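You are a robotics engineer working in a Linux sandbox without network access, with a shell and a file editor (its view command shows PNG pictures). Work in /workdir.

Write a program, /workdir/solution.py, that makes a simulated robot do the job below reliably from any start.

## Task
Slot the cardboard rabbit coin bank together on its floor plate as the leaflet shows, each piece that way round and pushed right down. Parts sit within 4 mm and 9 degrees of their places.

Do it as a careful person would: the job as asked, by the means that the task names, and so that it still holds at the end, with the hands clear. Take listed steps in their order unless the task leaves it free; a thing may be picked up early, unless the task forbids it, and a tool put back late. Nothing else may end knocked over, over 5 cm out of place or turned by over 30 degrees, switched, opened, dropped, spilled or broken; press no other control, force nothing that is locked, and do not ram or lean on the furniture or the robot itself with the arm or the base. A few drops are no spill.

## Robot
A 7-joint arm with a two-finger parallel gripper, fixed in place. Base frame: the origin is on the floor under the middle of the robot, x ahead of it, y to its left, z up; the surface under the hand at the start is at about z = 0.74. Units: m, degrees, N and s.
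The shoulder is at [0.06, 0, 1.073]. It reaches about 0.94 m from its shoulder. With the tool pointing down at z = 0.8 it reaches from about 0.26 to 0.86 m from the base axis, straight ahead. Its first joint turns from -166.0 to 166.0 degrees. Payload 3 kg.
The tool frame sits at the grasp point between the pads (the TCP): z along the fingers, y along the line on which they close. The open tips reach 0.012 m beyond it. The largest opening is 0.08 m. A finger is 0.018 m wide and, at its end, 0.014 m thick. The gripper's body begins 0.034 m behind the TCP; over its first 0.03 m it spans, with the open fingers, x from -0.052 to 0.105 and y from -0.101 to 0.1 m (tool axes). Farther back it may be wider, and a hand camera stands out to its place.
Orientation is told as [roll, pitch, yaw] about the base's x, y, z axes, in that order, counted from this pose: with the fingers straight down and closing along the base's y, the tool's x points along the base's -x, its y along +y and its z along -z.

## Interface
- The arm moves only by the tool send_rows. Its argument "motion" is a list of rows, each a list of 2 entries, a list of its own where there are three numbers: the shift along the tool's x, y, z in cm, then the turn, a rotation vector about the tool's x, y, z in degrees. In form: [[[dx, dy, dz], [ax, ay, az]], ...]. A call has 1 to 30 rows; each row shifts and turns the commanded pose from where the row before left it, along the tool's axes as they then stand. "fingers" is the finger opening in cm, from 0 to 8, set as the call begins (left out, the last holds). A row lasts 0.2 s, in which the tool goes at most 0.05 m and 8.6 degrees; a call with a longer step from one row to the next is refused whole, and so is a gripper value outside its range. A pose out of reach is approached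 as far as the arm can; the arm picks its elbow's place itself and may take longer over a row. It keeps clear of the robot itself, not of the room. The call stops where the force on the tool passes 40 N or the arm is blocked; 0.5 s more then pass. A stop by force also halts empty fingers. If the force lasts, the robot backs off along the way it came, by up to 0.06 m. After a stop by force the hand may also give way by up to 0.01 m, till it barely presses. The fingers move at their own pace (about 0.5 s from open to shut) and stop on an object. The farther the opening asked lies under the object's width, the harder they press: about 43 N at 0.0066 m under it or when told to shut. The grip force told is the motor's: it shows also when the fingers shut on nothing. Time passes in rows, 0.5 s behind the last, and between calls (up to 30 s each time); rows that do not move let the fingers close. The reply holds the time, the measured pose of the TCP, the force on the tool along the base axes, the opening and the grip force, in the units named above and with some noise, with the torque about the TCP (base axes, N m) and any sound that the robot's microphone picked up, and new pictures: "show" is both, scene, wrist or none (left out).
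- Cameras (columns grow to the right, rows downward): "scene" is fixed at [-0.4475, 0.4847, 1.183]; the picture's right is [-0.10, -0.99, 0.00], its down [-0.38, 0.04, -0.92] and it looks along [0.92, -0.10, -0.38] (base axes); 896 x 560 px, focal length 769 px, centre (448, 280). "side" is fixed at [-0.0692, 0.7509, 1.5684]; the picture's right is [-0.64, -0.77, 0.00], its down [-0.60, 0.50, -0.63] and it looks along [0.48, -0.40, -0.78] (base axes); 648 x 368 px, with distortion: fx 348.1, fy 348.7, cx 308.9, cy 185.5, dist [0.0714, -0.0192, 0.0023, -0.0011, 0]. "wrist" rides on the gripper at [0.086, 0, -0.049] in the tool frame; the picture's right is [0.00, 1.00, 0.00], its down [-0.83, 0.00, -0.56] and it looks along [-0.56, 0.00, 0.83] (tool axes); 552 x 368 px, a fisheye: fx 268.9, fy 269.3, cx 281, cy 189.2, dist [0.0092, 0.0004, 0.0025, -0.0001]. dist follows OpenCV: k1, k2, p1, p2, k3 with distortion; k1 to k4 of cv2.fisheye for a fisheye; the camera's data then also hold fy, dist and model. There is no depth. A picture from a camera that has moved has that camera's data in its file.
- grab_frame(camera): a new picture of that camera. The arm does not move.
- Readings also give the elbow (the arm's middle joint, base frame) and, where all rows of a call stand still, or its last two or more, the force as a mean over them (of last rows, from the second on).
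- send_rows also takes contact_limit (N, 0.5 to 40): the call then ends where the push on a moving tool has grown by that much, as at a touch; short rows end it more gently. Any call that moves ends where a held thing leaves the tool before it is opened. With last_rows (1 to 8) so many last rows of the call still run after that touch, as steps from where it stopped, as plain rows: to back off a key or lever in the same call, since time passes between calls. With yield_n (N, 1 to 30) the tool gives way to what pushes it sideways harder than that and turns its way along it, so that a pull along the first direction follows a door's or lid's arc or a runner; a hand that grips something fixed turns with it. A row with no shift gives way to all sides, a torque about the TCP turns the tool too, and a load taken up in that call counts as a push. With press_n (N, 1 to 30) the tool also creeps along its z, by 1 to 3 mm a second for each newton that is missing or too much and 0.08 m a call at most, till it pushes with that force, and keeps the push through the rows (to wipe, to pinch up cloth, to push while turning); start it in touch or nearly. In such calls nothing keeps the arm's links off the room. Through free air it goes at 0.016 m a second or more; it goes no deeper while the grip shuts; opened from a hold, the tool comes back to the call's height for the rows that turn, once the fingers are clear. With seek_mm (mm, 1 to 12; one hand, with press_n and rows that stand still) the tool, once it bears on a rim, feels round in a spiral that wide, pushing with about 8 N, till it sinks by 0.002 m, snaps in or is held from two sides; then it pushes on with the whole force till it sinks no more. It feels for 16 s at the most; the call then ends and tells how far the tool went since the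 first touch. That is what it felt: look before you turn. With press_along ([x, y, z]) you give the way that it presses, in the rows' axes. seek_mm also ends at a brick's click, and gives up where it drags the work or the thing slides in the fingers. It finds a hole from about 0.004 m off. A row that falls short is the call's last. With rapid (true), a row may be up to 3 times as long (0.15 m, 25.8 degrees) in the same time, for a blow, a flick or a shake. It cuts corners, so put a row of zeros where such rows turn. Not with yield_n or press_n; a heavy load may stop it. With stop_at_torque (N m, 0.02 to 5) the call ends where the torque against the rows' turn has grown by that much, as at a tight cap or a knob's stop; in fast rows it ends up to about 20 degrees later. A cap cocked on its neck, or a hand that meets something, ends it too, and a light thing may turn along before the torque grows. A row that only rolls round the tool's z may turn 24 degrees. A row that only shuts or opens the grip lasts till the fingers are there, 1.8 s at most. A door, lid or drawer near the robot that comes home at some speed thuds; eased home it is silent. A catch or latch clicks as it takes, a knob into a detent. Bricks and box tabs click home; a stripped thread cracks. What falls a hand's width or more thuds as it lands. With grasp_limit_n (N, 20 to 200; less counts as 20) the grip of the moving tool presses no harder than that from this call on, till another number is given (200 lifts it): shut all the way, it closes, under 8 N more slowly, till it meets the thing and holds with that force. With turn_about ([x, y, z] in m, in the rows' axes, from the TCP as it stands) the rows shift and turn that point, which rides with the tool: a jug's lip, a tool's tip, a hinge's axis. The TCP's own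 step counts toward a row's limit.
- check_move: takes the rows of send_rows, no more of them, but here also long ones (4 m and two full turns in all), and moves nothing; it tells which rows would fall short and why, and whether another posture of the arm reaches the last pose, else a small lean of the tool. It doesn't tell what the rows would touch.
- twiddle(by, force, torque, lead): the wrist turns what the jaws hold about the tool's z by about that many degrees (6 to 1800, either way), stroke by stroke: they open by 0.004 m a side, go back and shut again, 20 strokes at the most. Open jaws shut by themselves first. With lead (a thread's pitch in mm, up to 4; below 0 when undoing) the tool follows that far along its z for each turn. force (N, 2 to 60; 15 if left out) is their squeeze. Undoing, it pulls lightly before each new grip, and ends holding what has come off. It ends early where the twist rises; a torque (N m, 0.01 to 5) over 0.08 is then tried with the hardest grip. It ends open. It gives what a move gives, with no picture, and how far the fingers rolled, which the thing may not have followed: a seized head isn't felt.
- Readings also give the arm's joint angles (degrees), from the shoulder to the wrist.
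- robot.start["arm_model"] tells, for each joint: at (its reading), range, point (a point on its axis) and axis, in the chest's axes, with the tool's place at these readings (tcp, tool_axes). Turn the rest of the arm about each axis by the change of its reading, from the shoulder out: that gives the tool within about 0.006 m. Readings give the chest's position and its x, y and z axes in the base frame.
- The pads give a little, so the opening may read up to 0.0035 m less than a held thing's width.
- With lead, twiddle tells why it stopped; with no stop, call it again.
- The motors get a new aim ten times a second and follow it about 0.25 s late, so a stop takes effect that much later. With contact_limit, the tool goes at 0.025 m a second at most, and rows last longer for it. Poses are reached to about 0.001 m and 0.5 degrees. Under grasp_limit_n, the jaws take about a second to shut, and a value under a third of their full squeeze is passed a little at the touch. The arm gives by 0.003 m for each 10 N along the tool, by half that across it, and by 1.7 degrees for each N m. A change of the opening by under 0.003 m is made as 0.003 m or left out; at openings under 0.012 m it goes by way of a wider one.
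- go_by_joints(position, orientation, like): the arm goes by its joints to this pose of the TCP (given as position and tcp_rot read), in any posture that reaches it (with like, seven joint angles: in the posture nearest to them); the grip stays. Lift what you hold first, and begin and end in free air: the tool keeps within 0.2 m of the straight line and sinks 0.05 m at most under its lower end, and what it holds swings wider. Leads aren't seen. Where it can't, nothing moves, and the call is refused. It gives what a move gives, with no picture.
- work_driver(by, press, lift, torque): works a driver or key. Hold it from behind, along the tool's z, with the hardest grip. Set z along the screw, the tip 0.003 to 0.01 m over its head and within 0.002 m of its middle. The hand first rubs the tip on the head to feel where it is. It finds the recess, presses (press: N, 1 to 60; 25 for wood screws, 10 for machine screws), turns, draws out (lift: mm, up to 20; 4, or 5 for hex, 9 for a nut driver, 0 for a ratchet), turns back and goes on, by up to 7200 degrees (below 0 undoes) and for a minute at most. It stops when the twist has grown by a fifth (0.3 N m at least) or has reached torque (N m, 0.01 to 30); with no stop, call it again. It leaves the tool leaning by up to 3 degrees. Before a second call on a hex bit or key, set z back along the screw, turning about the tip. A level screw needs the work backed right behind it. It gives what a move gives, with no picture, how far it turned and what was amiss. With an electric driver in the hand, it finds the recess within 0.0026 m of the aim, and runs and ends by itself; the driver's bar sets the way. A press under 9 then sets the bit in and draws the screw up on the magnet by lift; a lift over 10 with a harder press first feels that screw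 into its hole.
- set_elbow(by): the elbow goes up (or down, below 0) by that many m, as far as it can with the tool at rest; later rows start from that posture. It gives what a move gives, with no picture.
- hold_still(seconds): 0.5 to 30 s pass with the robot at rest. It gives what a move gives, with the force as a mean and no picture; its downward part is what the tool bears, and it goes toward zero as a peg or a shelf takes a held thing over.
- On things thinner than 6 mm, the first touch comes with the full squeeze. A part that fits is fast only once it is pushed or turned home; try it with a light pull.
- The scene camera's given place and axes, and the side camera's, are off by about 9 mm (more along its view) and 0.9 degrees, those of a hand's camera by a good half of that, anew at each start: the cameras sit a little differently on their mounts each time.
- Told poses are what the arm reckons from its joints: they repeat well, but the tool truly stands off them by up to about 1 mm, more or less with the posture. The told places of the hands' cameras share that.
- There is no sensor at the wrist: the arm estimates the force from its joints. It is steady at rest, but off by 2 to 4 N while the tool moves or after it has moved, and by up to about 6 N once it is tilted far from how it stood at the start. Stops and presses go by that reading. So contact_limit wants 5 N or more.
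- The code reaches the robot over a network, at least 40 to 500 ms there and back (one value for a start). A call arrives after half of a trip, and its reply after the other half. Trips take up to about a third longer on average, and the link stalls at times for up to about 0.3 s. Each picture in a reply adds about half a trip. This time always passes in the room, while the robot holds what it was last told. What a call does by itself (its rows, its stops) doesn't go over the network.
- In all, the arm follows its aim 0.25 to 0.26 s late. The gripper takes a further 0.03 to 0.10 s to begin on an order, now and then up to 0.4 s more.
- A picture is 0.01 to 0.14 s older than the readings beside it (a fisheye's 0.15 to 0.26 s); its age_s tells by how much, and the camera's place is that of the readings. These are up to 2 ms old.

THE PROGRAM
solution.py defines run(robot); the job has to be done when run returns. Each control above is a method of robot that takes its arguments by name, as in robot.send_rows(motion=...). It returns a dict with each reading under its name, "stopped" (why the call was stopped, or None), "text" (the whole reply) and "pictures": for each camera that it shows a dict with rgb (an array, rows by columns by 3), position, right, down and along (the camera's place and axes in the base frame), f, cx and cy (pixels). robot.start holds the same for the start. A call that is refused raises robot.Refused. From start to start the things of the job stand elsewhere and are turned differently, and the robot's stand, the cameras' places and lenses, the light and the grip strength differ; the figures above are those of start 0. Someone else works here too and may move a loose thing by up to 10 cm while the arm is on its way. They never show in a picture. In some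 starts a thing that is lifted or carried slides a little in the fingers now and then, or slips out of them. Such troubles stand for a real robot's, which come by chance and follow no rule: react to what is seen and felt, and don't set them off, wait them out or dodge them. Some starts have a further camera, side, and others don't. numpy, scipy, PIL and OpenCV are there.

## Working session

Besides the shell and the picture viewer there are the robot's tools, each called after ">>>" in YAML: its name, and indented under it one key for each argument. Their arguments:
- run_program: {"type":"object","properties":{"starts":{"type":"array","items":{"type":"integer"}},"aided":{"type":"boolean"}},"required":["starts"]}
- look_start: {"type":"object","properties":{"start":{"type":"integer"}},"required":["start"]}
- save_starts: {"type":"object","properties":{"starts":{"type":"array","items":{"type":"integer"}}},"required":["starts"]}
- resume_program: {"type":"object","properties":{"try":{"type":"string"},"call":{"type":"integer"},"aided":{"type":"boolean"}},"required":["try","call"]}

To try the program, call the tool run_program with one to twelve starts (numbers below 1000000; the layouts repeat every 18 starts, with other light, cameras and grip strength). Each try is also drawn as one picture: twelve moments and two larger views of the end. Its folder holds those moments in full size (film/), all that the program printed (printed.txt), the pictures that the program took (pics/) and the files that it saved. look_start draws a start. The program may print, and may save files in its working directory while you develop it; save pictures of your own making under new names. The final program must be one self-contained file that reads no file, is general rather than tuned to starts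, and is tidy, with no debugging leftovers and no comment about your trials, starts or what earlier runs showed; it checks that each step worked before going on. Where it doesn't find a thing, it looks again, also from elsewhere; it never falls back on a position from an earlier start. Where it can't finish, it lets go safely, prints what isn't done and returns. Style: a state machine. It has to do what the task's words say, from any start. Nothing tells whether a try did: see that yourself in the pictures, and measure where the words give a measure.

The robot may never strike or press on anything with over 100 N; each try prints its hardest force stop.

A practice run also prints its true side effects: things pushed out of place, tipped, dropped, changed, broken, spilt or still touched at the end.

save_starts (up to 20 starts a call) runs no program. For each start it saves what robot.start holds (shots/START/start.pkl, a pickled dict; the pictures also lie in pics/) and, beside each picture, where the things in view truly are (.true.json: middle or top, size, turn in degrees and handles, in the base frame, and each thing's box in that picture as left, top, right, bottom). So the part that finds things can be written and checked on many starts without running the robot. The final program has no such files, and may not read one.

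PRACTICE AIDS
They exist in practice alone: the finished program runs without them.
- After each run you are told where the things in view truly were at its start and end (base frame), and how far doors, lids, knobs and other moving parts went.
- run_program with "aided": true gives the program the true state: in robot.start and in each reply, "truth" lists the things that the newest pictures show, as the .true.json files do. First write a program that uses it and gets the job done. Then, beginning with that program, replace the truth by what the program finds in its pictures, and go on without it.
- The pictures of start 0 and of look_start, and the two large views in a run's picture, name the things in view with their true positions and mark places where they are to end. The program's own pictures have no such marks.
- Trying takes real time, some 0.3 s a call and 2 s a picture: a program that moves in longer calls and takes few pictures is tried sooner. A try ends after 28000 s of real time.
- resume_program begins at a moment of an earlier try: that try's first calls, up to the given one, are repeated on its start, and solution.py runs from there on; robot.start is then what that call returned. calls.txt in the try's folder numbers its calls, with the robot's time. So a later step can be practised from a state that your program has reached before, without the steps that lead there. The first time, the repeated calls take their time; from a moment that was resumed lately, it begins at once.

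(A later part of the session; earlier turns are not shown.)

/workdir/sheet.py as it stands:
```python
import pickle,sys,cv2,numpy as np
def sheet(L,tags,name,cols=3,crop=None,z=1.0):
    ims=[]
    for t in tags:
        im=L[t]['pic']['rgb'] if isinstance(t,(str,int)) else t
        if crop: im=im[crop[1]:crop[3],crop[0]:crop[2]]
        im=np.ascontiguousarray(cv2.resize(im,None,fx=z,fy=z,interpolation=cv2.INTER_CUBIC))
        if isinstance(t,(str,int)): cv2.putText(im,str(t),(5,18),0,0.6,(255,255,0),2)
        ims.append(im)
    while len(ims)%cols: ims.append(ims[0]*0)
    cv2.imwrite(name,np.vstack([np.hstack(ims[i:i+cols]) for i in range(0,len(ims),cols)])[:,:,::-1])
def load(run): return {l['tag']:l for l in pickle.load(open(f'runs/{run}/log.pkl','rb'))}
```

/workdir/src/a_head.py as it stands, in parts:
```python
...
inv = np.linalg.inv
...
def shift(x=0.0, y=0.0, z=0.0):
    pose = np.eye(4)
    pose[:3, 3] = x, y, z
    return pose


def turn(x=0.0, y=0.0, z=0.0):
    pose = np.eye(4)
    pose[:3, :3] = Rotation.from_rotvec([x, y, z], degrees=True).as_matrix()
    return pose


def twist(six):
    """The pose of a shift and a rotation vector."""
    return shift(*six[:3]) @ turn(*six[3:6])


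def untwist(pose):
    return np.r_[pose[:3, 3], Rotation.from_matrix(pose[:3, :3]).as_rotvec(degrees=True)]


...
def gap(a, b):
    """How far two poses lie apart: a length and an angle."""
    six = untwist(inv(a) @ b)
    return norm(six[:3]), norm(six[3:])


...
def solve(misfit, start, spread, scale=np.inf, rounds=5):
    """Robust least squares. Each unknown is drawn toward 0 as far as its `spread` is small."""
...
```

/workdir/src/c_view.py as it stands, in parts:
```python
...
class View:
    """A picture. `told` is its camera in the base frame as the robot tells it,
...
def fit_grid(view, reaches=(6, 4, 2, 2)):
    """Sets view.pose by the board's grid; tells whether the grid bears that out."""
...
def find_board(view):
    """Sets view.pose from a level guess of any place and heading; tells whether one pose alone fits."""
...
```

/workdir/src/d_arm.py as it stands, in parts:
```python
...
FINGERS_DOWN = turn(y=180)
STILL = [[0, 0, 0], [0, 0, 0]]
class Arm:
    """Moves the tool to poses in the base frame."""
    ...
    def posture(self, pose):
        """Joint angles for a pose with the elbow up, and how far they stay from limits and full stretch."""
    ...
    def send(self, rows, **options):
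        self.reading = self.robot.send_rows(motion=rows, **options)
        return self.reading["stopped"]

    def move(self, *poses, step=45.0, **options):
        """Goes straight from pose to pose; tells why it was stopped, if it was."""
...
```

View /workdir/start0/pics/000_scene.png

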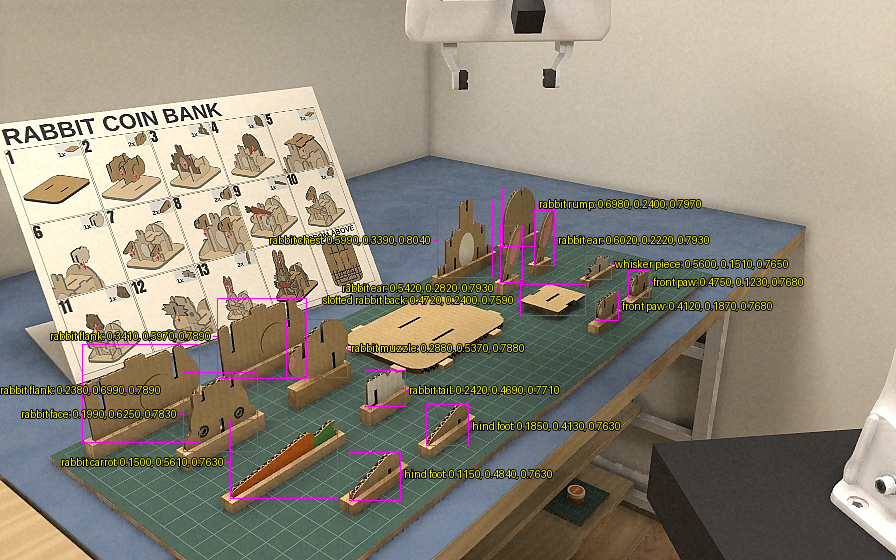

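```bash
cd /workdir && python -c "
from sheet import *
L=load('005_start0')
sheet(L,['%d hover'%i for i in range(0,12)],'v/a.png',cols=3)
sheet(L,['%d hover'%i for i in range(12,16)]+['13 stuck','14 stuck','12 check','13 check','15 check'],'v/b.png',cols=3)
sheet(L,['%d gripped'%i for i in (0,2,4,5,6,8,10,11,12,13,14,3)],'v/c.png',cols=3)
"; cat runs/005_start0/printed.txt | sed -n '/== 11/,$p' | grep -v pic | cut -c1-220
```

```text
== 11 muzzle
  above n1 [-0.02  0.07 -0.19] [ 0.01 -0.12 -0.13] F [0.21 0.92 1.3 ] w 14.5 0.1 581.1
  at n0 [ 0.2  -0.    0.01] [ 0.01 -0.12 -0.13] F [0.   0.99 1.9 ] w 14.5 0.0 582.6
  gripped [ 0.34 -0.14 -0.09] [ 0.01 -0.12 -0.13] F [-0.    0.85  2.  ] w 3.2 43.6 583.7
  in hand [-0.14  0.15  0.29 -0.    0.15  0.19] [99.1, 32.7, -33.1, 120.1, 30.3, 35.6, -90.0]
  lifted [-0.26 -0.29 -0.09] [ 0.   -0.15 -0.19] F [ 0.   -0.42 -1.3 ] w 3.2 43.2 585.5
  hover n4 [-0.44  0.32  0.22] [-0.05 -0.14 -0.08] F [ 0.07  1.34 -0.6 ] w 3.2 42.7 593.8
   [101.4, 14.4, -48.5, 126.3, 14.9, 45.1, -91.8]
  h50.0 [-0.08  0.24 50.12] [-0.05 -0.14 -0.08] F [0.21 0.5  0.6 ] w 3.2 43.1 595.7
  h42.0 [-0.22 -0.05 42.32] [-0.05 -0.14 -0.08] F [-0.07  2.19  0.8 ] w 3.2 43.4 597.6
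  h34.0 [-0.3   0.02 34.62] [-0.05 -0.14 -0.08] F [0.5  0.07 2.  ] w 3.2 43.1 599.5
  h26.0 [ 0.2   0.5  26.92] [-0.05 -0.14 -0.08] F [-0.85  0.29  2.3 ] w 3.2 42.7 601.4
  h18.0 [ 0.2   0.64 19.12] [-0.05 -0.04 -0.08] F [-0.   -0.28  2.7 ] w 3.2 42.9 603.3
  h10.0 [-0.23  0.35 11.32] [-0.05 -0.14 -0.08] F [0.43 0.43 3.4 ] w 3.2 42.8 605.2
  h7.0 [0.27 0.28 7.82] [-0.05 -0.04 -0.18] F [-0.35  0.22  3.6 ] w 3.2 42.7 606.3
  h4.0 [-0.37  0.34  5.02] [-0.05 -0.14 -0.08] F [-0.78  0.5   4.  ] w 3.2 42.6 607.4
  h1.0 [-0.37  0.2   2.12] [-0.05 -0.04 -0.08] F [-0.56  0.71  4.2 ] w 3.2 43.0 608.5
  h-1.5 [-0.72  0.27  0.42] [-0.05 -0.04 -0.08] F [-0.21  0.64  5.3 ] w 3.2 43.0 609.6
  open [-0.8   0.74 -0.51] [ 0.01 -0.17 -0.1 ] F [-0.35  0.64  4.3 ] w 8.4 0.0 611.0
== 12 face
  above n4 [ 1.05 -0.19 -0.17] [0.13 0.3  0.11] F [-0.42 -0.14  0.4 ] w 15.4 0.1 630.2
  at n4 [-0.08 -0.6   0.03] [-0.27 -0.    0.11] F [0.21 1.91 1.7 ] w 15.4 0.2 636.2
  gripped [ 0.06 -0.32  0.23] [-0.17  0.    0.01] F [0.07 2.76 1.7 ] w 2.9 43.0 637.1
  in hand [-0.06  0.54  0.35  0.18  0.02  0.01] [101.7, 39.9, -25.7, 105.4, 25.5, 40.7, -73.7]
  lifted [-0.53 -0.85 -1.05] [-0.28 -0.02  0.09] F [0.07 1.91 0.9 ] w 2.9 43.4 638.9
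  hover n4 [-0.09  0.07  0.14] [-0.19  0.03  0.19] F [-1.77  0.22  1.5 ] w 2.9 42.8 649.7
   [105.8, 13.3, -51.7, 125.2, 14.3, 47.5, -0.4]
  h47.0 [ 0.21  0.35 46.85] [-0.19 -0.07  0.19] F [-1.41  1.56  4.  ] w 2.9 43.1 651.6
  h39.0 [-0.14  0.28 39.04] [-0.19  0.03  0.09] F [-2.33  1.21  3.8 ] w 2.9 43.6 653.5
  h31.0 [-0.13  0.56 31.64] [-0.19 -0.07  0.19] F [-1.2   0.78  3.7 ] w 2.9 43.4 655.4
  h23.0 [-0.33  0.35 24.04] [-0.19  0.03  0.09] F [-0.5  0.5  2.4] w 2.9 43.3 657.3
  h15.0 [ 0.03  0.7  15.94] [-0.19 -0.07  0.19] F [-0.57  0.    1.6 ] w 2.9 42.8 659.2
  h7.0 [-0.31  0.77  8.14] [-0.19 -0.07  0.09] F [-1.42 -0.28  1.1 ] w 2.9 43.0 661.0
  h4.0 [-0.45  0.63  4.84] [-0.19 -0.07  0.19] F [-2.9  -0.06  1.9 ] w 2.9 43.4 662.1
  h1.0 [-0.24  0.41  1.94] [-0.19  0.03  0.19] F [-2.12 -0.13  2.5 ] w 2.9 43.0 663.2
  h-1.5 [-0.52  0.55 -0.16] [-0.19  0.03  0.19] F [-1.56 -0.98  2.5 ] w 2.9 42.6 664.4
  open [-0.19  0.13 -0.01] [0.21 0.35 0.26] F [-1.56 -0.84  2.7 ] w 8.1 0.1 665.8
== 13 whisker
  above n4 [ 1.04 -0.22 -0.43] [-0.07 -0.1   0.4 ] F [-0.85  1.13  1.3 ] w 70.5 0.1 681.0
  at n4 [-0.16  0.67 -0.03] [-0.07 -0.4  -0.3 ] F [0.78 0.5  1.3 ] w 70.5 0.1 687.0
  gripped [-0.09  0.6   0.17] [-0.07 -0.4  -0.3 ] F [0.71 0.42 1.4 ] w 56.0 18.6 688.9
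  in hand [-0.29 -0.56  0.12  0.04  0.42  0.31] [140.0, -46.5, -127.3, 126.1, -63.3, 40.5, 13.6]
  lifted [ 0.22  0.15 -0.62] [-0.04 -0.32 -0.31] F [-1.2  -0.92  0.9 ] w 56.0 18.0 690.7
  hover n4 [0.31 0.61 0.06] [0.09 0.14 0.38] F [-1.48  1.06  1.4 ] w 56.0 18.0 701.9
   [105.5, 21.3, -48.6, 124.9, 23.7, 43.5, 85.9]
  h34.0 [ 0.03  0.62 34.36] [0.09 0.14 0.38] F [-1.55  1.27  2.  ] w 56.0 17.8 703.8
  h26.0 [ 0.1   0.42 26.26] [0.09 0.14 0.38] F [-1.55  0.99  2.2 ] w 56.0 18.2 705.7
  h18.0 [-0.18  0.71 19.26] [0.09 0.14 0.38] F [-1.7  -0.43  4.  ] w 56.0 17.2 707.6
  h10.0 [-1.1   0.36 16.86] [0.19 0.24 0.48] F [-1.56 -0.56  0.6 ] w 55.7 18.2 709.4
   stop stopped in row 6: the force on the tool changed by as much as was asked; the commanded pose now lies on the row's line, as far along as the tool got
time_s: 728.2
position: [0.3553, 0.4707, 0.8639]
tcp_rot: [-0.1, 0.4, -46.4]
wrist_force: [-2.6, 4.3, 8.5]
mean force: [-2.96, 3.28, 9.16]
wrist_torque: [-0.44, 0.25, -0.08]
gripper_width: 0.0557
grasp_force: 16.9
 None
  seek [-3.53  1.02 -5.55] [ 0.32  0.32 -1.19] F [-4.88  1.21  8.5 ] w 55.7 16.9 728.2
  open [-3.32  1.39 -4.34] [ 0.12  0.21 -1.16] F [-1.63  0.92  1.6 ] w 65.8 0.0 730.5
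== 14 ear
  above n4 [-0.21  0.06  0.08] [-0.12 -0.28 -0.03] F [-0.71  0.71  0.7 ] w 14.8 0.0 748.2
  at n4 [-0.07  0.05 -0.12] [-0.12 -0.28 -0.03] F [0.21 0.35 1.2 ] w 14.8 0.1 754.2
  gripped [-0.14  0.12 -0.22] [-0.12 -0.28 -0.03] F [0.21 0.64 1.1 ] w 3.5 42.7 755.3
  in hand [-0.01 -0.16  0.41  0.1   0.3   0.1 ] [58.3, 31.7, -32.4, 118.4, 43.1, 47.3, -139.2]
  lifted [-0.73 -0.67 -0.39] [-0.12 -0.3  -0.07] F [0.99 1.13 3.  ] w 3.5 43.1 757.1
  hover n4 [ 0.44 -0.18 -0.19] [-0.05  0.17  0.09] F [-1.27  0.85  1.  ] w 3.5 42.9 766.5
   [84.4, 9.3, -31.2, 121.1, 6.0, 51.3, -85.4]
  h31.0 [ 0.58 -0.18 31.31] [-0.05  0.17 -0.01] F [-1.27  0.71  2.7 ] w 3.5 42.6 768.4
  h23.0 [ 0.59 -0.45 23.41] [-0.15  0.17 -0.01] F [-2.12  0.14  2.7 ] w 3.5 42.4 770.3
  h15.0 [-0.61  0.61 19.31] [ 0.25  0.47 -0.01] F [-2.55  1.84  8.7 ] w 3.5 43.0 772.2
  h7.0 [-0.61  0.9  19.41] [ 0.25  0.27 -0.11] F [-3.75  0.92  6.7 ] w 3.5 43.1 774.1
   stop stopped in row 6: the force on the tool changed by as much as was asked; the commanded pose now lies on the row's line, as far along as the tool got
time_s: 791.5
position: [0.3903, 0.4555, 0.9689]
tcp_rot: [-0.2, -0.2, 135.7]
wrist_force: [1.5, 2.8, 10.6]
mean force: [0.45, 2.79, 10.45]
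wrist_torque: [-0.14, 0.42, 0.02]
gripper_width: 0.0035
grasp_force: 43.0
 None
  seek [ 0.3  -1.01 18.21] [0.26 0.51 0.59] F [-0.91  3.03 10.6 ] w 3.5 43.0 791.5
  open [-0.46 -0.27 19.41] [0.21 0.47 0.61] F [0.   1.13 2.1 ] w 9.0 0.2 794.2
== 15 ear
  above n1 [ 0.15 -0.18 -0.23] [-0.09  0.03 -0.04] F [-0.28 -0.28  3.  ] w 14.8 0.0 810.2
  at n4 [-0.15 -0.46 -0.63] [-0.09  0.03 -0.04] F [-0.14  0.28  1.3 ] w 14.8 0.0 816.4
  gripped [-0.15 -0.18 -0.53] [ 0.01  0.03 -0.07] F [-0.49  1.34  1.2 ] w 3.5 43.3 817.5
  in hand [-0.05  0.47  1.63  0.01  0.02  0.07] [40.4, 33.7, -23.0, 111.4, 35.1, 49.4, -140.8]
  lifted [-0.39 -0.46 -1.28] [-0.12 -0.02 -0.04] F [-1.27  0.85  2.3 ] w 3.5 42.9 819.3
  hover n4 [ 0.12 -0.22  0.51] [ 0.41 -0.03 -0.08] F [-1.34  0.5   2.6 ] w 3.5 43.0 829.1
   [62.5, 2.7, -8.0, 128.2, 0.4, 48.7, -80.7]
  h31.0 [ 0.55 -0.08 31.51] [ 0.41 -0.03 -0.08] F [-1.49  0.21  3.7 ] w 3.5 43.6 831.0
  h23.0 [ 0.34 -0.01 23.81] [ 0.41 -0.03 -0.08] F [-0.57 -0.57  2.3 ] w 3.5 42.7 832.9
  h15.0 [ 0.28 -0.08 15.61] [ 0.41 -0.03 -0.08] F [-2.83 -0.28  2.4 ] w 3.5 43.0 834.8
  h7.0 [-0.    0.21  8.21] [ 0.41 -0.03 -0.08] F [-2.48  0.22  2.8 ] w 3.5 42.8 836.6
  h4.0 [ 0.5  -0.29  4.81] [ 0.41 -0.03 -0.08] F [-1.98  1.7   3.1 ] w 3.5 43.0 838.0
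  h1.0 [ 0.71 -0.36  2.41] [ 0.41 -0.03 -0.08] F [-1.2   2.76  3.1 ] w 3.5 42.9 839.2
  h-1.5 [ 0.5  -0.43  0.01] [ 0.41 -0.03 -0.08] F [-0.99  2.83  3.  ] w 3.5 42.2 840.3
  open [ 0.35 -0.59  0.34] [ 0.43  0.03 -0.09] F [-1.06  2.9   2.7 ] w 9.0 0.0 842.1
```

View /workdir/v/a.png

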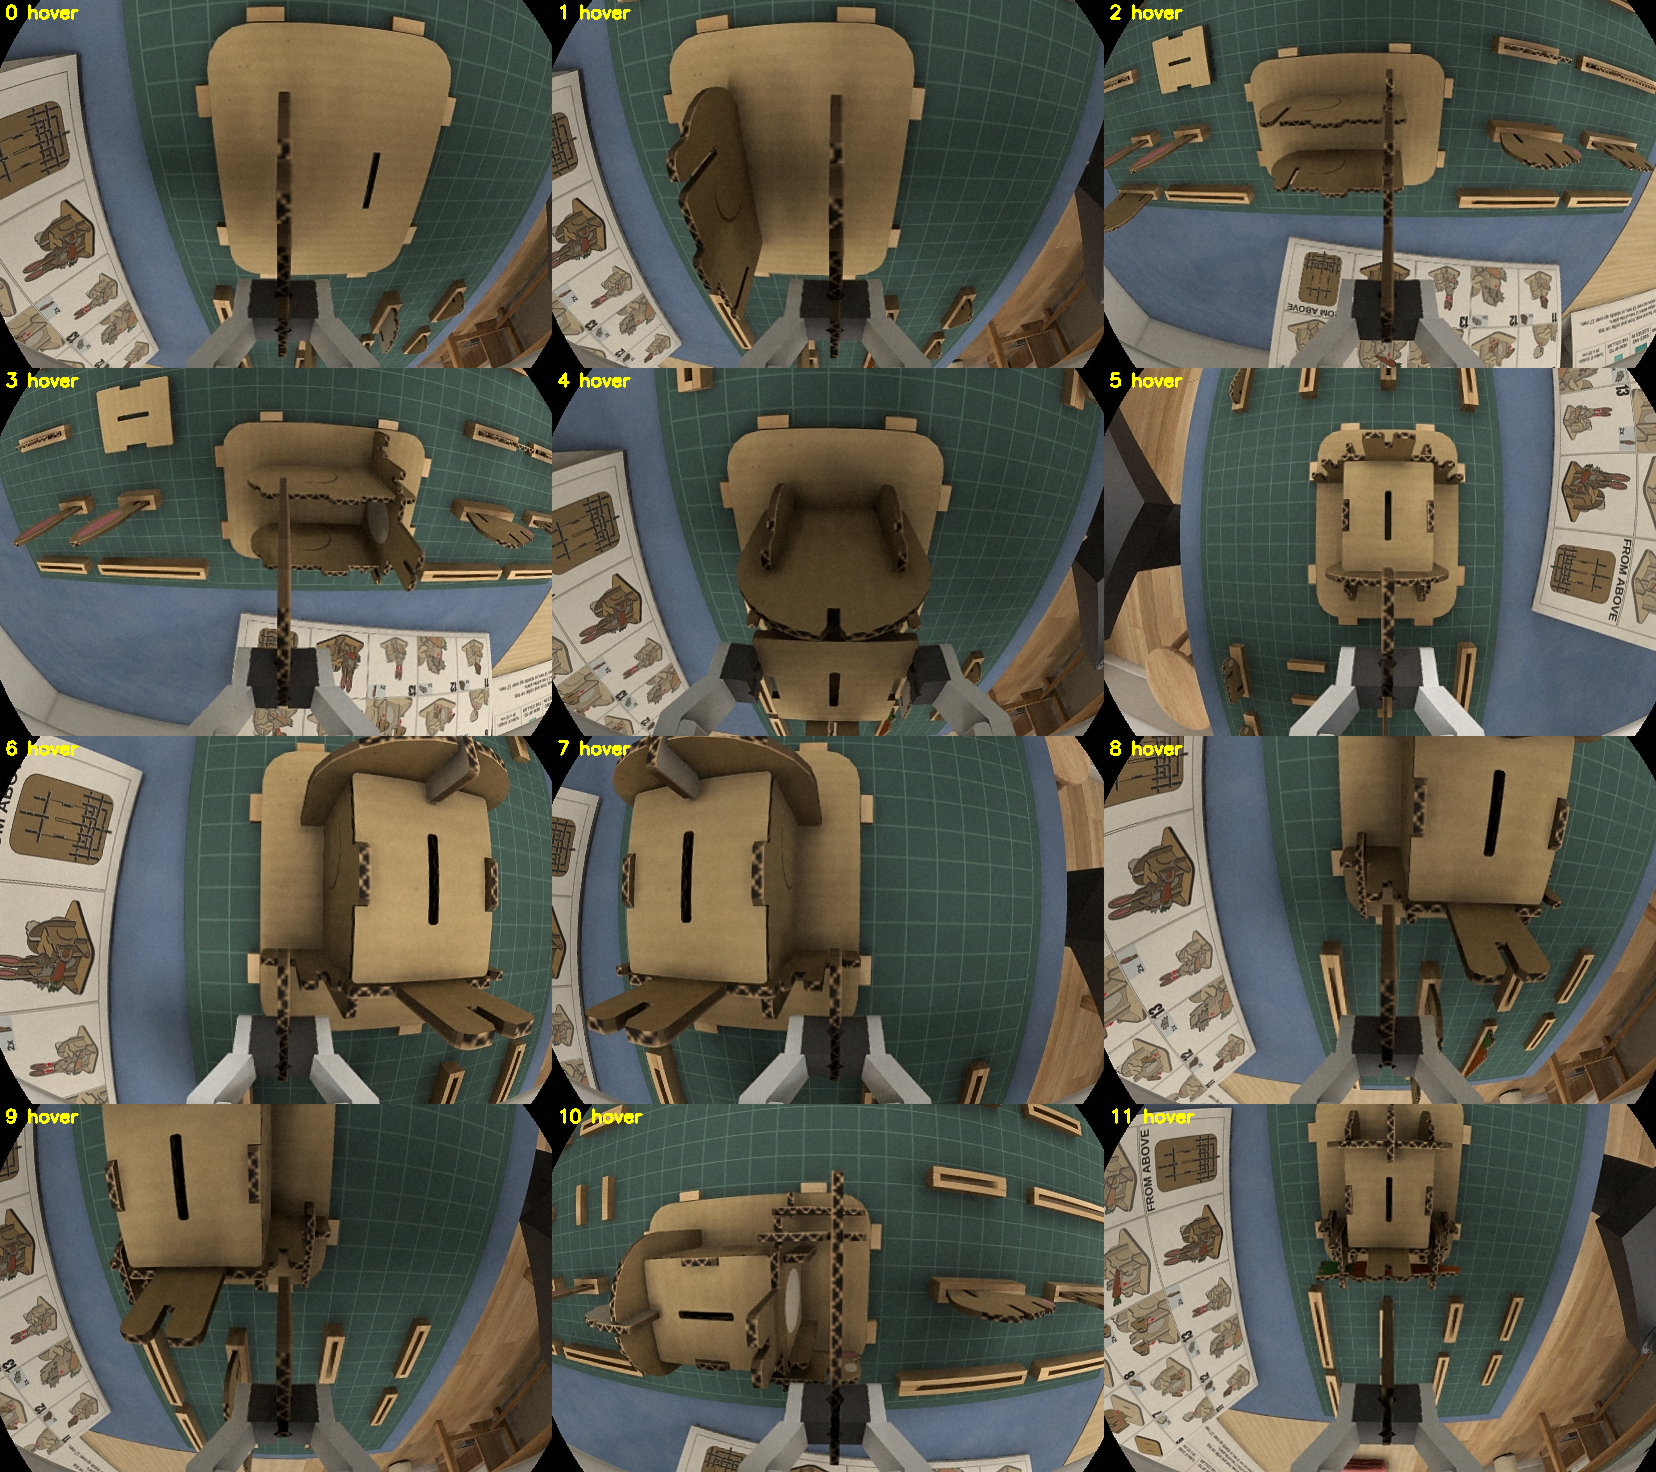

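View /workdir/v/b.png

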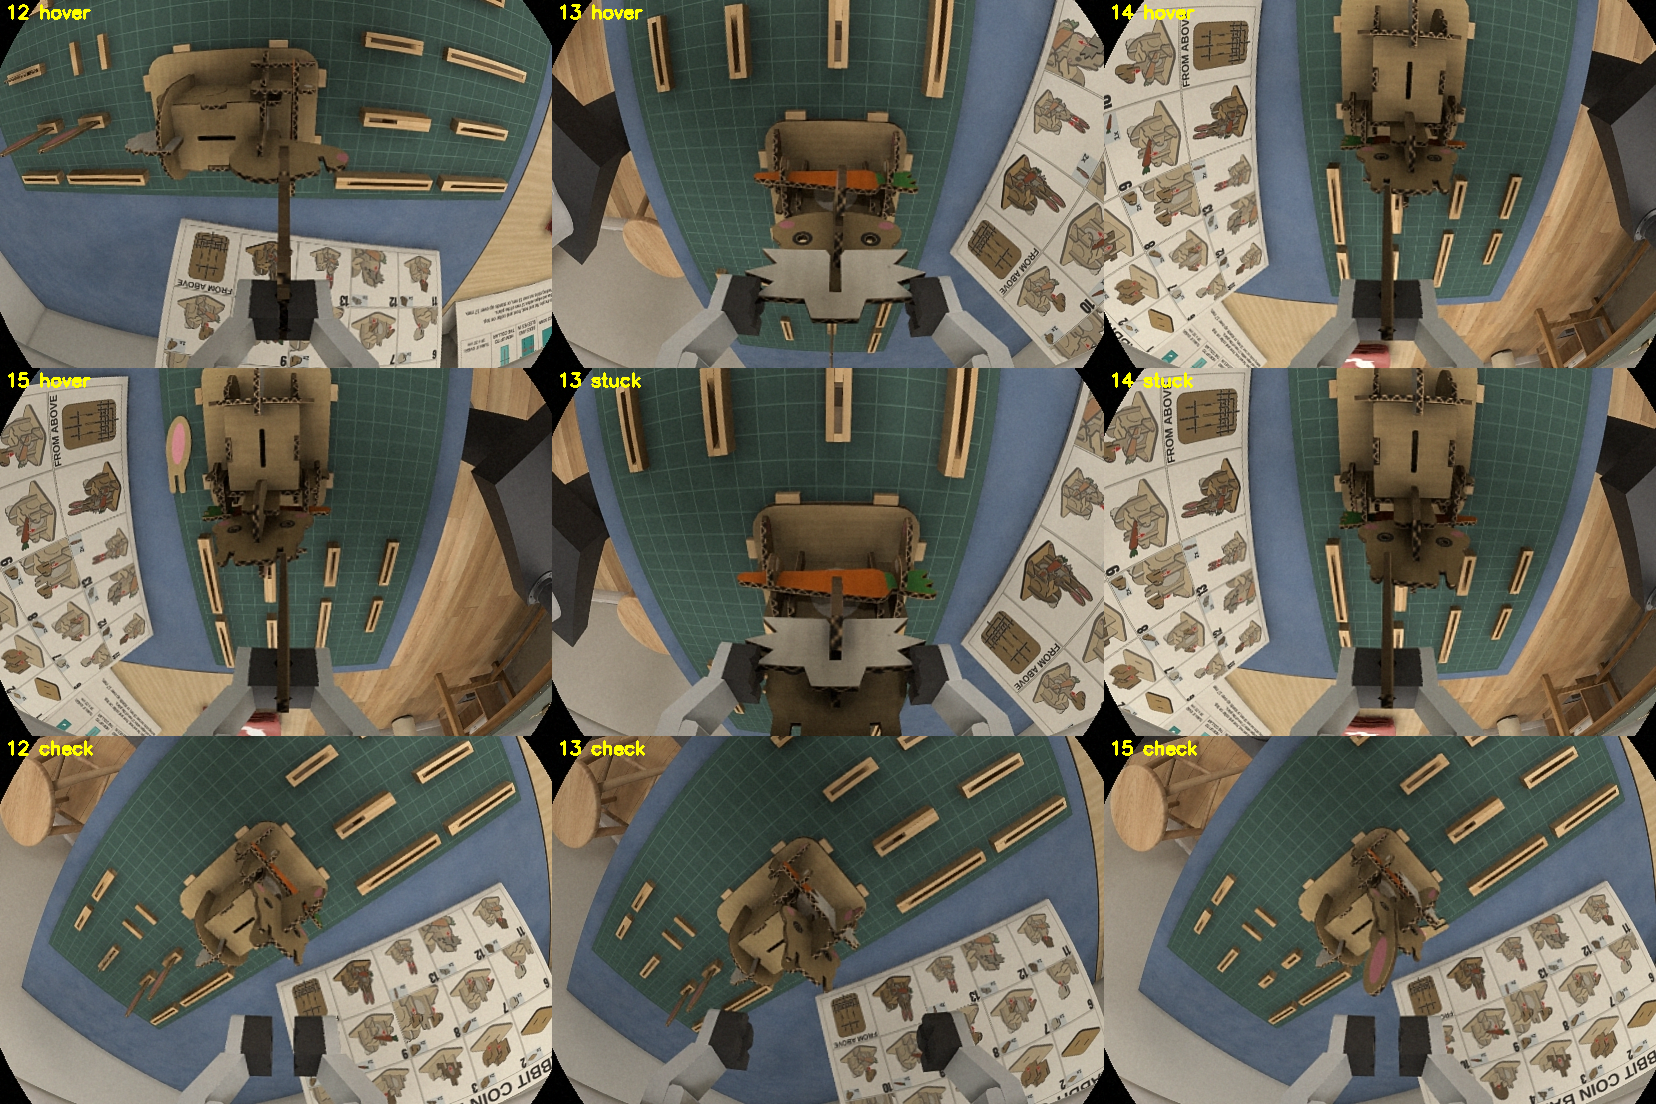

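View /workdir/v/c.png

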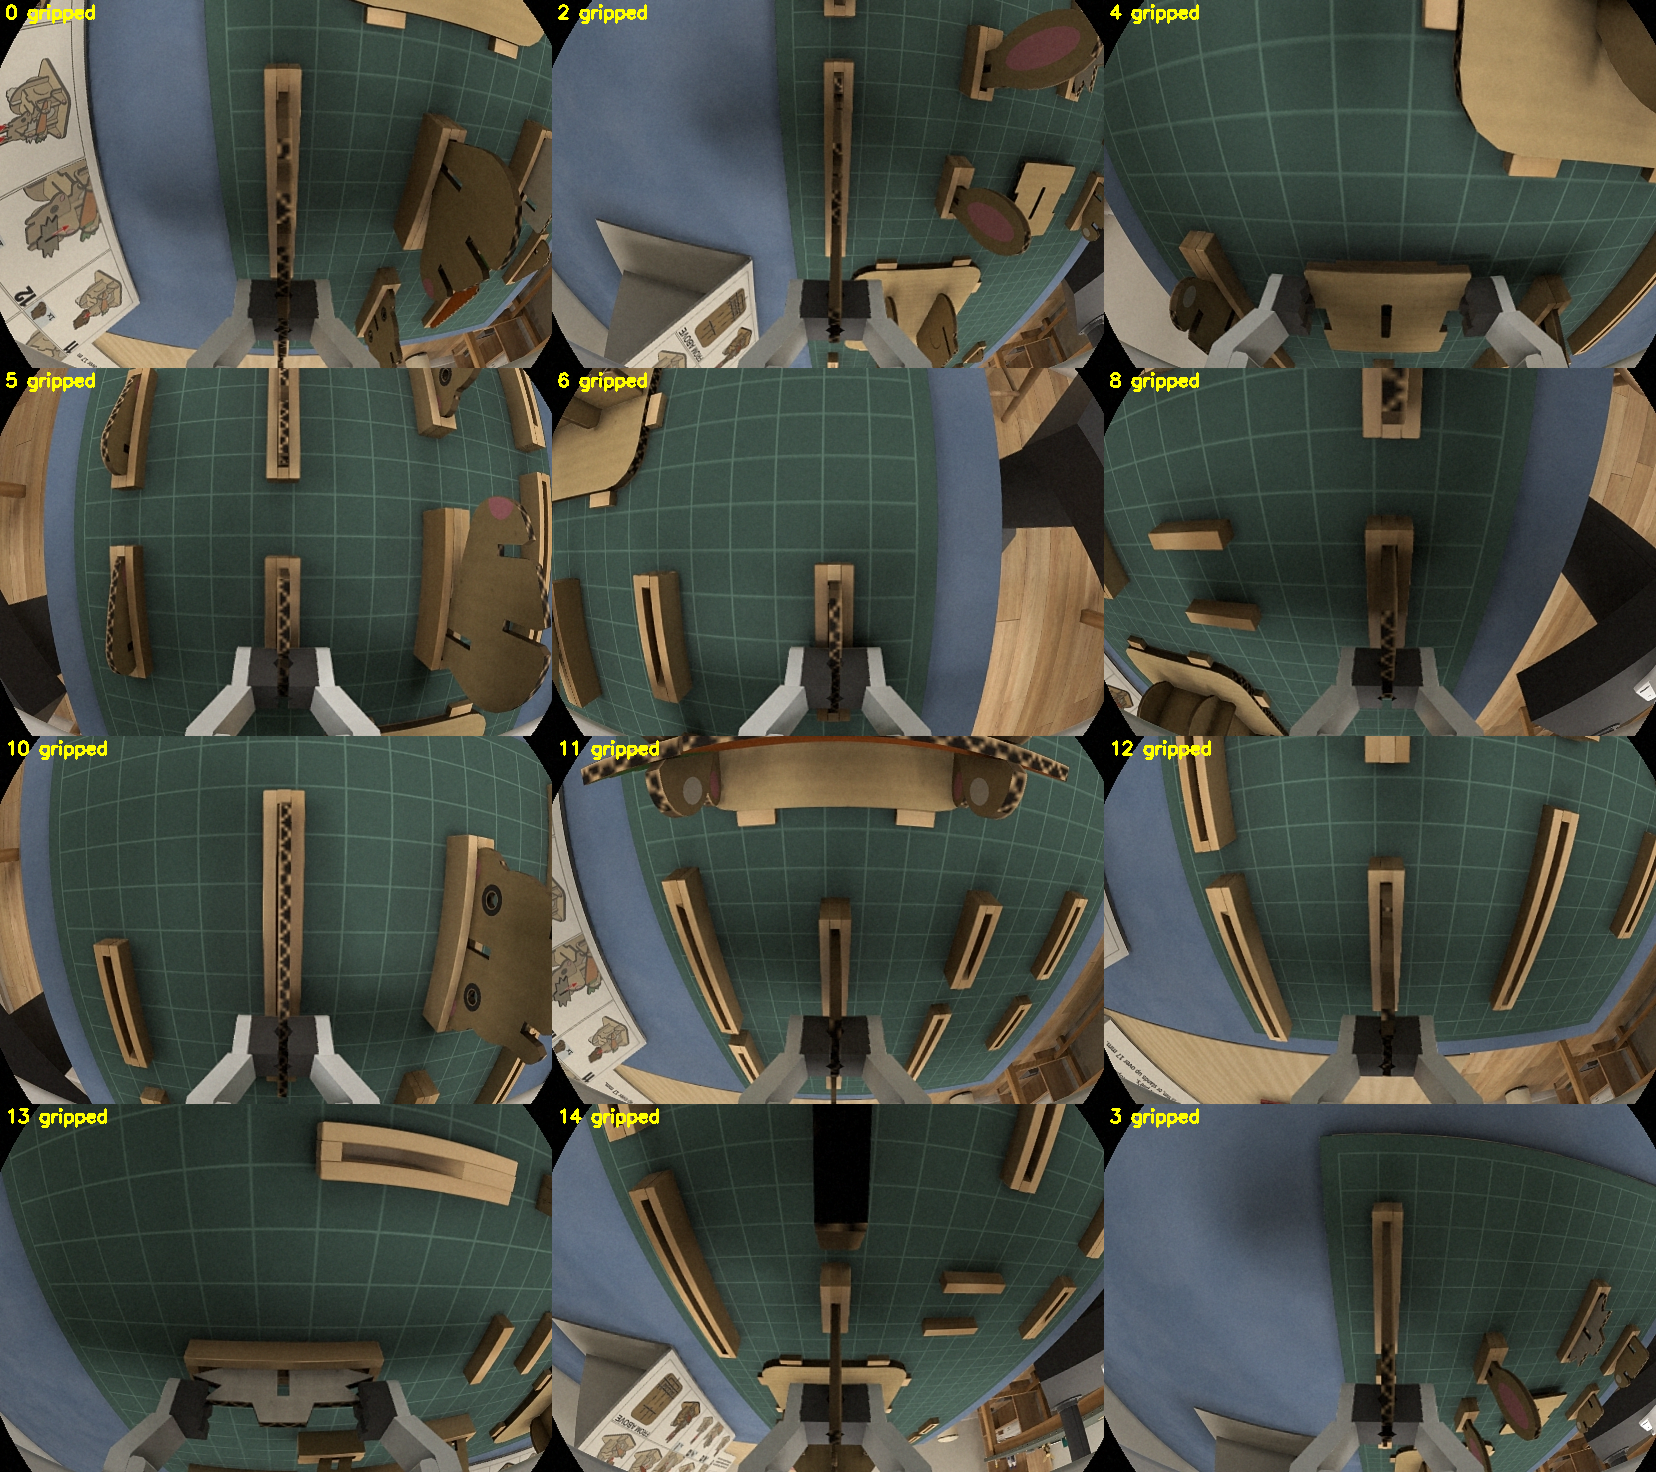

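```bash
cd /workdir && cat > src/x_exp2.py <<'EOF'

import pickle,time
np.set_printoptions(precision=2,suppress=True,linewidth=200)
class X:
    def __init__(s,robot):
        s.robot=robot; s.arm=Arm(robot); s.E=np.eye(4); s.log=[]
        v=View(robot.start['pictures']['wrist']); v.pose=shift(z=-747)@v.told
        assert find_board(v); s.B=v.told@inv(v.pose); s.cam=inv(s.arm.pose)@v.told
        s.log.append(dict(tag='start',pic=robot.start['pictures']['wrist'],tool=s.arm.pose,pose=v.pose,ok=True,truth=robot.start.get('truth')))
    def go(s,*H,**kw):
        r=s.arm.move(*[s.B@h for h in H],**kw)
        if r: print('  STOP',r)
        return r
    def here(s): return inv(s.B)@s.arm.pose
    def snap(s,tag,find=False):
        s.arm.send([STILL],show='wrist'); p=s.arm.reading['pictures']['wrist']; v=View(p)
        v.pose=inv(s.B)@v.told@s.E; pred=v.pose
        ok=find_board(v) if find else fit_grid(v)
        s.log.append(dict(tag=tag,pic=p,tool=s.arm.pose,pose=v.pose,pred=pred,ok=ok,E=s.E,joints=s.arm.reading['joint angles'],truth=s.arm.reading.get('truth')))
        return v,ok
    def eye(s,t,d,heading,lean):
        R=turn(z=heading)@turn(y=lean)@turn(x=180); c=(R@s.cam@s.E)
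        return shift(*(np.array(t)-c[:3,2]*d-c[:3,3]))@R
    def calibrate(s):
        vs=[]
        for n,(t,d,h,l) in enumerate([((-230,-30,20),290,-30,-5),((-240,-30,20),290,-90,5),((0,-40,0),290,-90,-30),((240,-30,20),290,-90,5),((230,-30,20),290,-150,-5)]):
            s.go(s.eye(t,d,h,l)); v,ok=s.snap('cal%d'%n,True); print(ok,v.note,v.margin,s.arm.reading['joint angles'],s.arm.posture(s.arm.pose),s.arm.reading['time_s'])
            if ok: vs.append(v)
        B0=s.B
        def mis(x): return np.concatenate([untwist(inv(B0@twist(x[6:])@v.pose)@v.told@twist(x[:6]))*(1,1,1,5,5,5) for v in vs])
        x=solve(mis,np.zeros(12),100); s.E=twist(x[:6]); s.B=B0@twist(x[6:]); print('E',x[:6],'B',untwist(s.B)); print(abs(mis(x).reshape(-1,6)).max(0))
    def joints(s,H):
        goal=s.B@H; q,room=s.arm.posture(goal); t=s.arm.reading['time_s']
        s.arm.reading=s.robot.go_by_joints(position=(goal[:3,3]/1000).tolist(),orientation=Rotation.from_matrix((goal@FINGERS_DOWN)[:3,:3]).as_euler('xyz',degrees=True).tolist(),like=q.tolist())
        s.arm.aim=goal; print('joints',q,s.arm.reading['joint angles'],s.arm.reading['time_s']-t,gap(goal,s.arm.pose))
    def drag(s,y0,y1,lean):
        R=turn(z=-90)@turn(y=lean)@turn(x=180)
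        print('room',s.arm.posture(s.B@shift(0,y0,10)@R))
        s.go(shift(0,y0,200)@R,shift(0,y0,40)@R,fingers=8); s.snap('pre')
        r=s.go(shift(0,y0,0)@R,step=2,contact_limit=6); z=s.here()[2,3]; print('touch z',z,s.arm.reading['wrist_force'])
        s.go(shift(0,y0,z+1.5)@R)
        for k in range(1,5):
            s.go(shift(0,y0+(y1-y0)*k/4,z+1.5)@R,step=3); print(s.here()[:3,3],np.array(s.arm.reading['wrist_force'])@s.B[:3,:3])
        s.go(shift(0,y1+np.sign(y0-y1)*6,z+1.5)@R,shift(0,y1+np.sign(y0-y1)*6,200)@R)
        s.go(s.eye((0,-40,0),290,-90,-30)); v,ok=s.snap('dragged',True); Bn=v.told@s.E@inv(v.pose); print(ok,untwist(inv(s.B)@Bn),s.arm.reading['time_s']); s.B=Bn
def run(robot):
    x=X(robot)
    try:
        print(time.time())
        x.calibrate()
        x.joints(x.eye((0,-40,0),290,-90,-30))
        if x.B[:3,3]@x.B[:3,1]>700:
            x.drag(135,80,15)
            x.drag(-225,-172,0)
        print(time.time())
    finally:
        pickle.dump(x.log,open('log.pkl','wb'))
EOF
(cat src/a_head.py; echo "PLATE_HALF=(88,65)"; cat src/c_view.py src/d_arm.py src/x_exp2.py) > solution.py; python -c "import solution"; python - <<'EOF'
import json,glob
print(open(glob.glob('/workdir/shots/4/pics/*wrist*.true.json')[0]).read()[:1500])
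EOF
```

```text
{"time_s": 0.0, "things": [{"name": "rabbit flank", "centre": [0.447, 0.703, 0.789], "size": [0.116, 0.004, 0.081], "yaw": -45.0, "tilt": 0, "foot_top_z": [0.749, 0.829], "box": [531, 117, 591, 181]}, {"name": "rabbit flank", "centre": [0.344, 0.805, 0.789], "size": [0.116, 0.004, 0.081], "yaw": -45.0, "tilt": 0, "foot_top_z": [0.749, 0.829], "box": [581, 110, 587, 124]}, {"name": "rabbit chest", "centre": [0.705, 0.445, 0.804], "size": [0.126, 0.004, 0.11], "yaw": -45.0, "tilt": 0, "foot_top_z": [0.749, 0.859], "box": [370, 247, 432, 289]}, {"name": "rabbit rump", "centre": [0.804, 0.346, 0.797], "size": [0.086, 0.004, 0.096], "yaw": -45.0, "tilt": 0, "foot_top_z": [0.749, 0.845], "box": [319, 289, 362, 339]}, {"name": "hind foot", "centre": [0.291, 0.519, 0.763], "size": [0.06, 0.004, 0.028], "yaw": -45.0, "tilt": 0, "foot_top_z": [0.749, 0.777], "box": [482, 0, 531, 54]}, {"name": "hind foot", "centre": [0.221, 0.59, 0.763], "size": [0.06, 0.004, 0.028], "yaw": -45.0, "tilt": 0, "foot_top_z": [0.749, 0.777], "box": [521, -27, 560, 19]}, {"name": "rabbit tail", "centre": [0.348, 0.575, 0.771], "size": [0.054, 0.004, 0.044], "yaw": -45.0, "tilt": 0, "foot_top_z": [0.749, 0.793], "box": [511, 54, 558, 102]}, {"name": "front paw", "centre": [0.518, 0.293, 0.768], "size": [0.052, 0.004, 0.038], "yaw": -45.0, "tilt": 0, "foot_top_z": [0.749, 0.787], "box": [312, 166, 348, 198]}, {"name": "front paw", "centre": [0.581, 0.229, 0.768], "size": [0.052, 0.004, 0.038], "yaw": -45.0, "
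```

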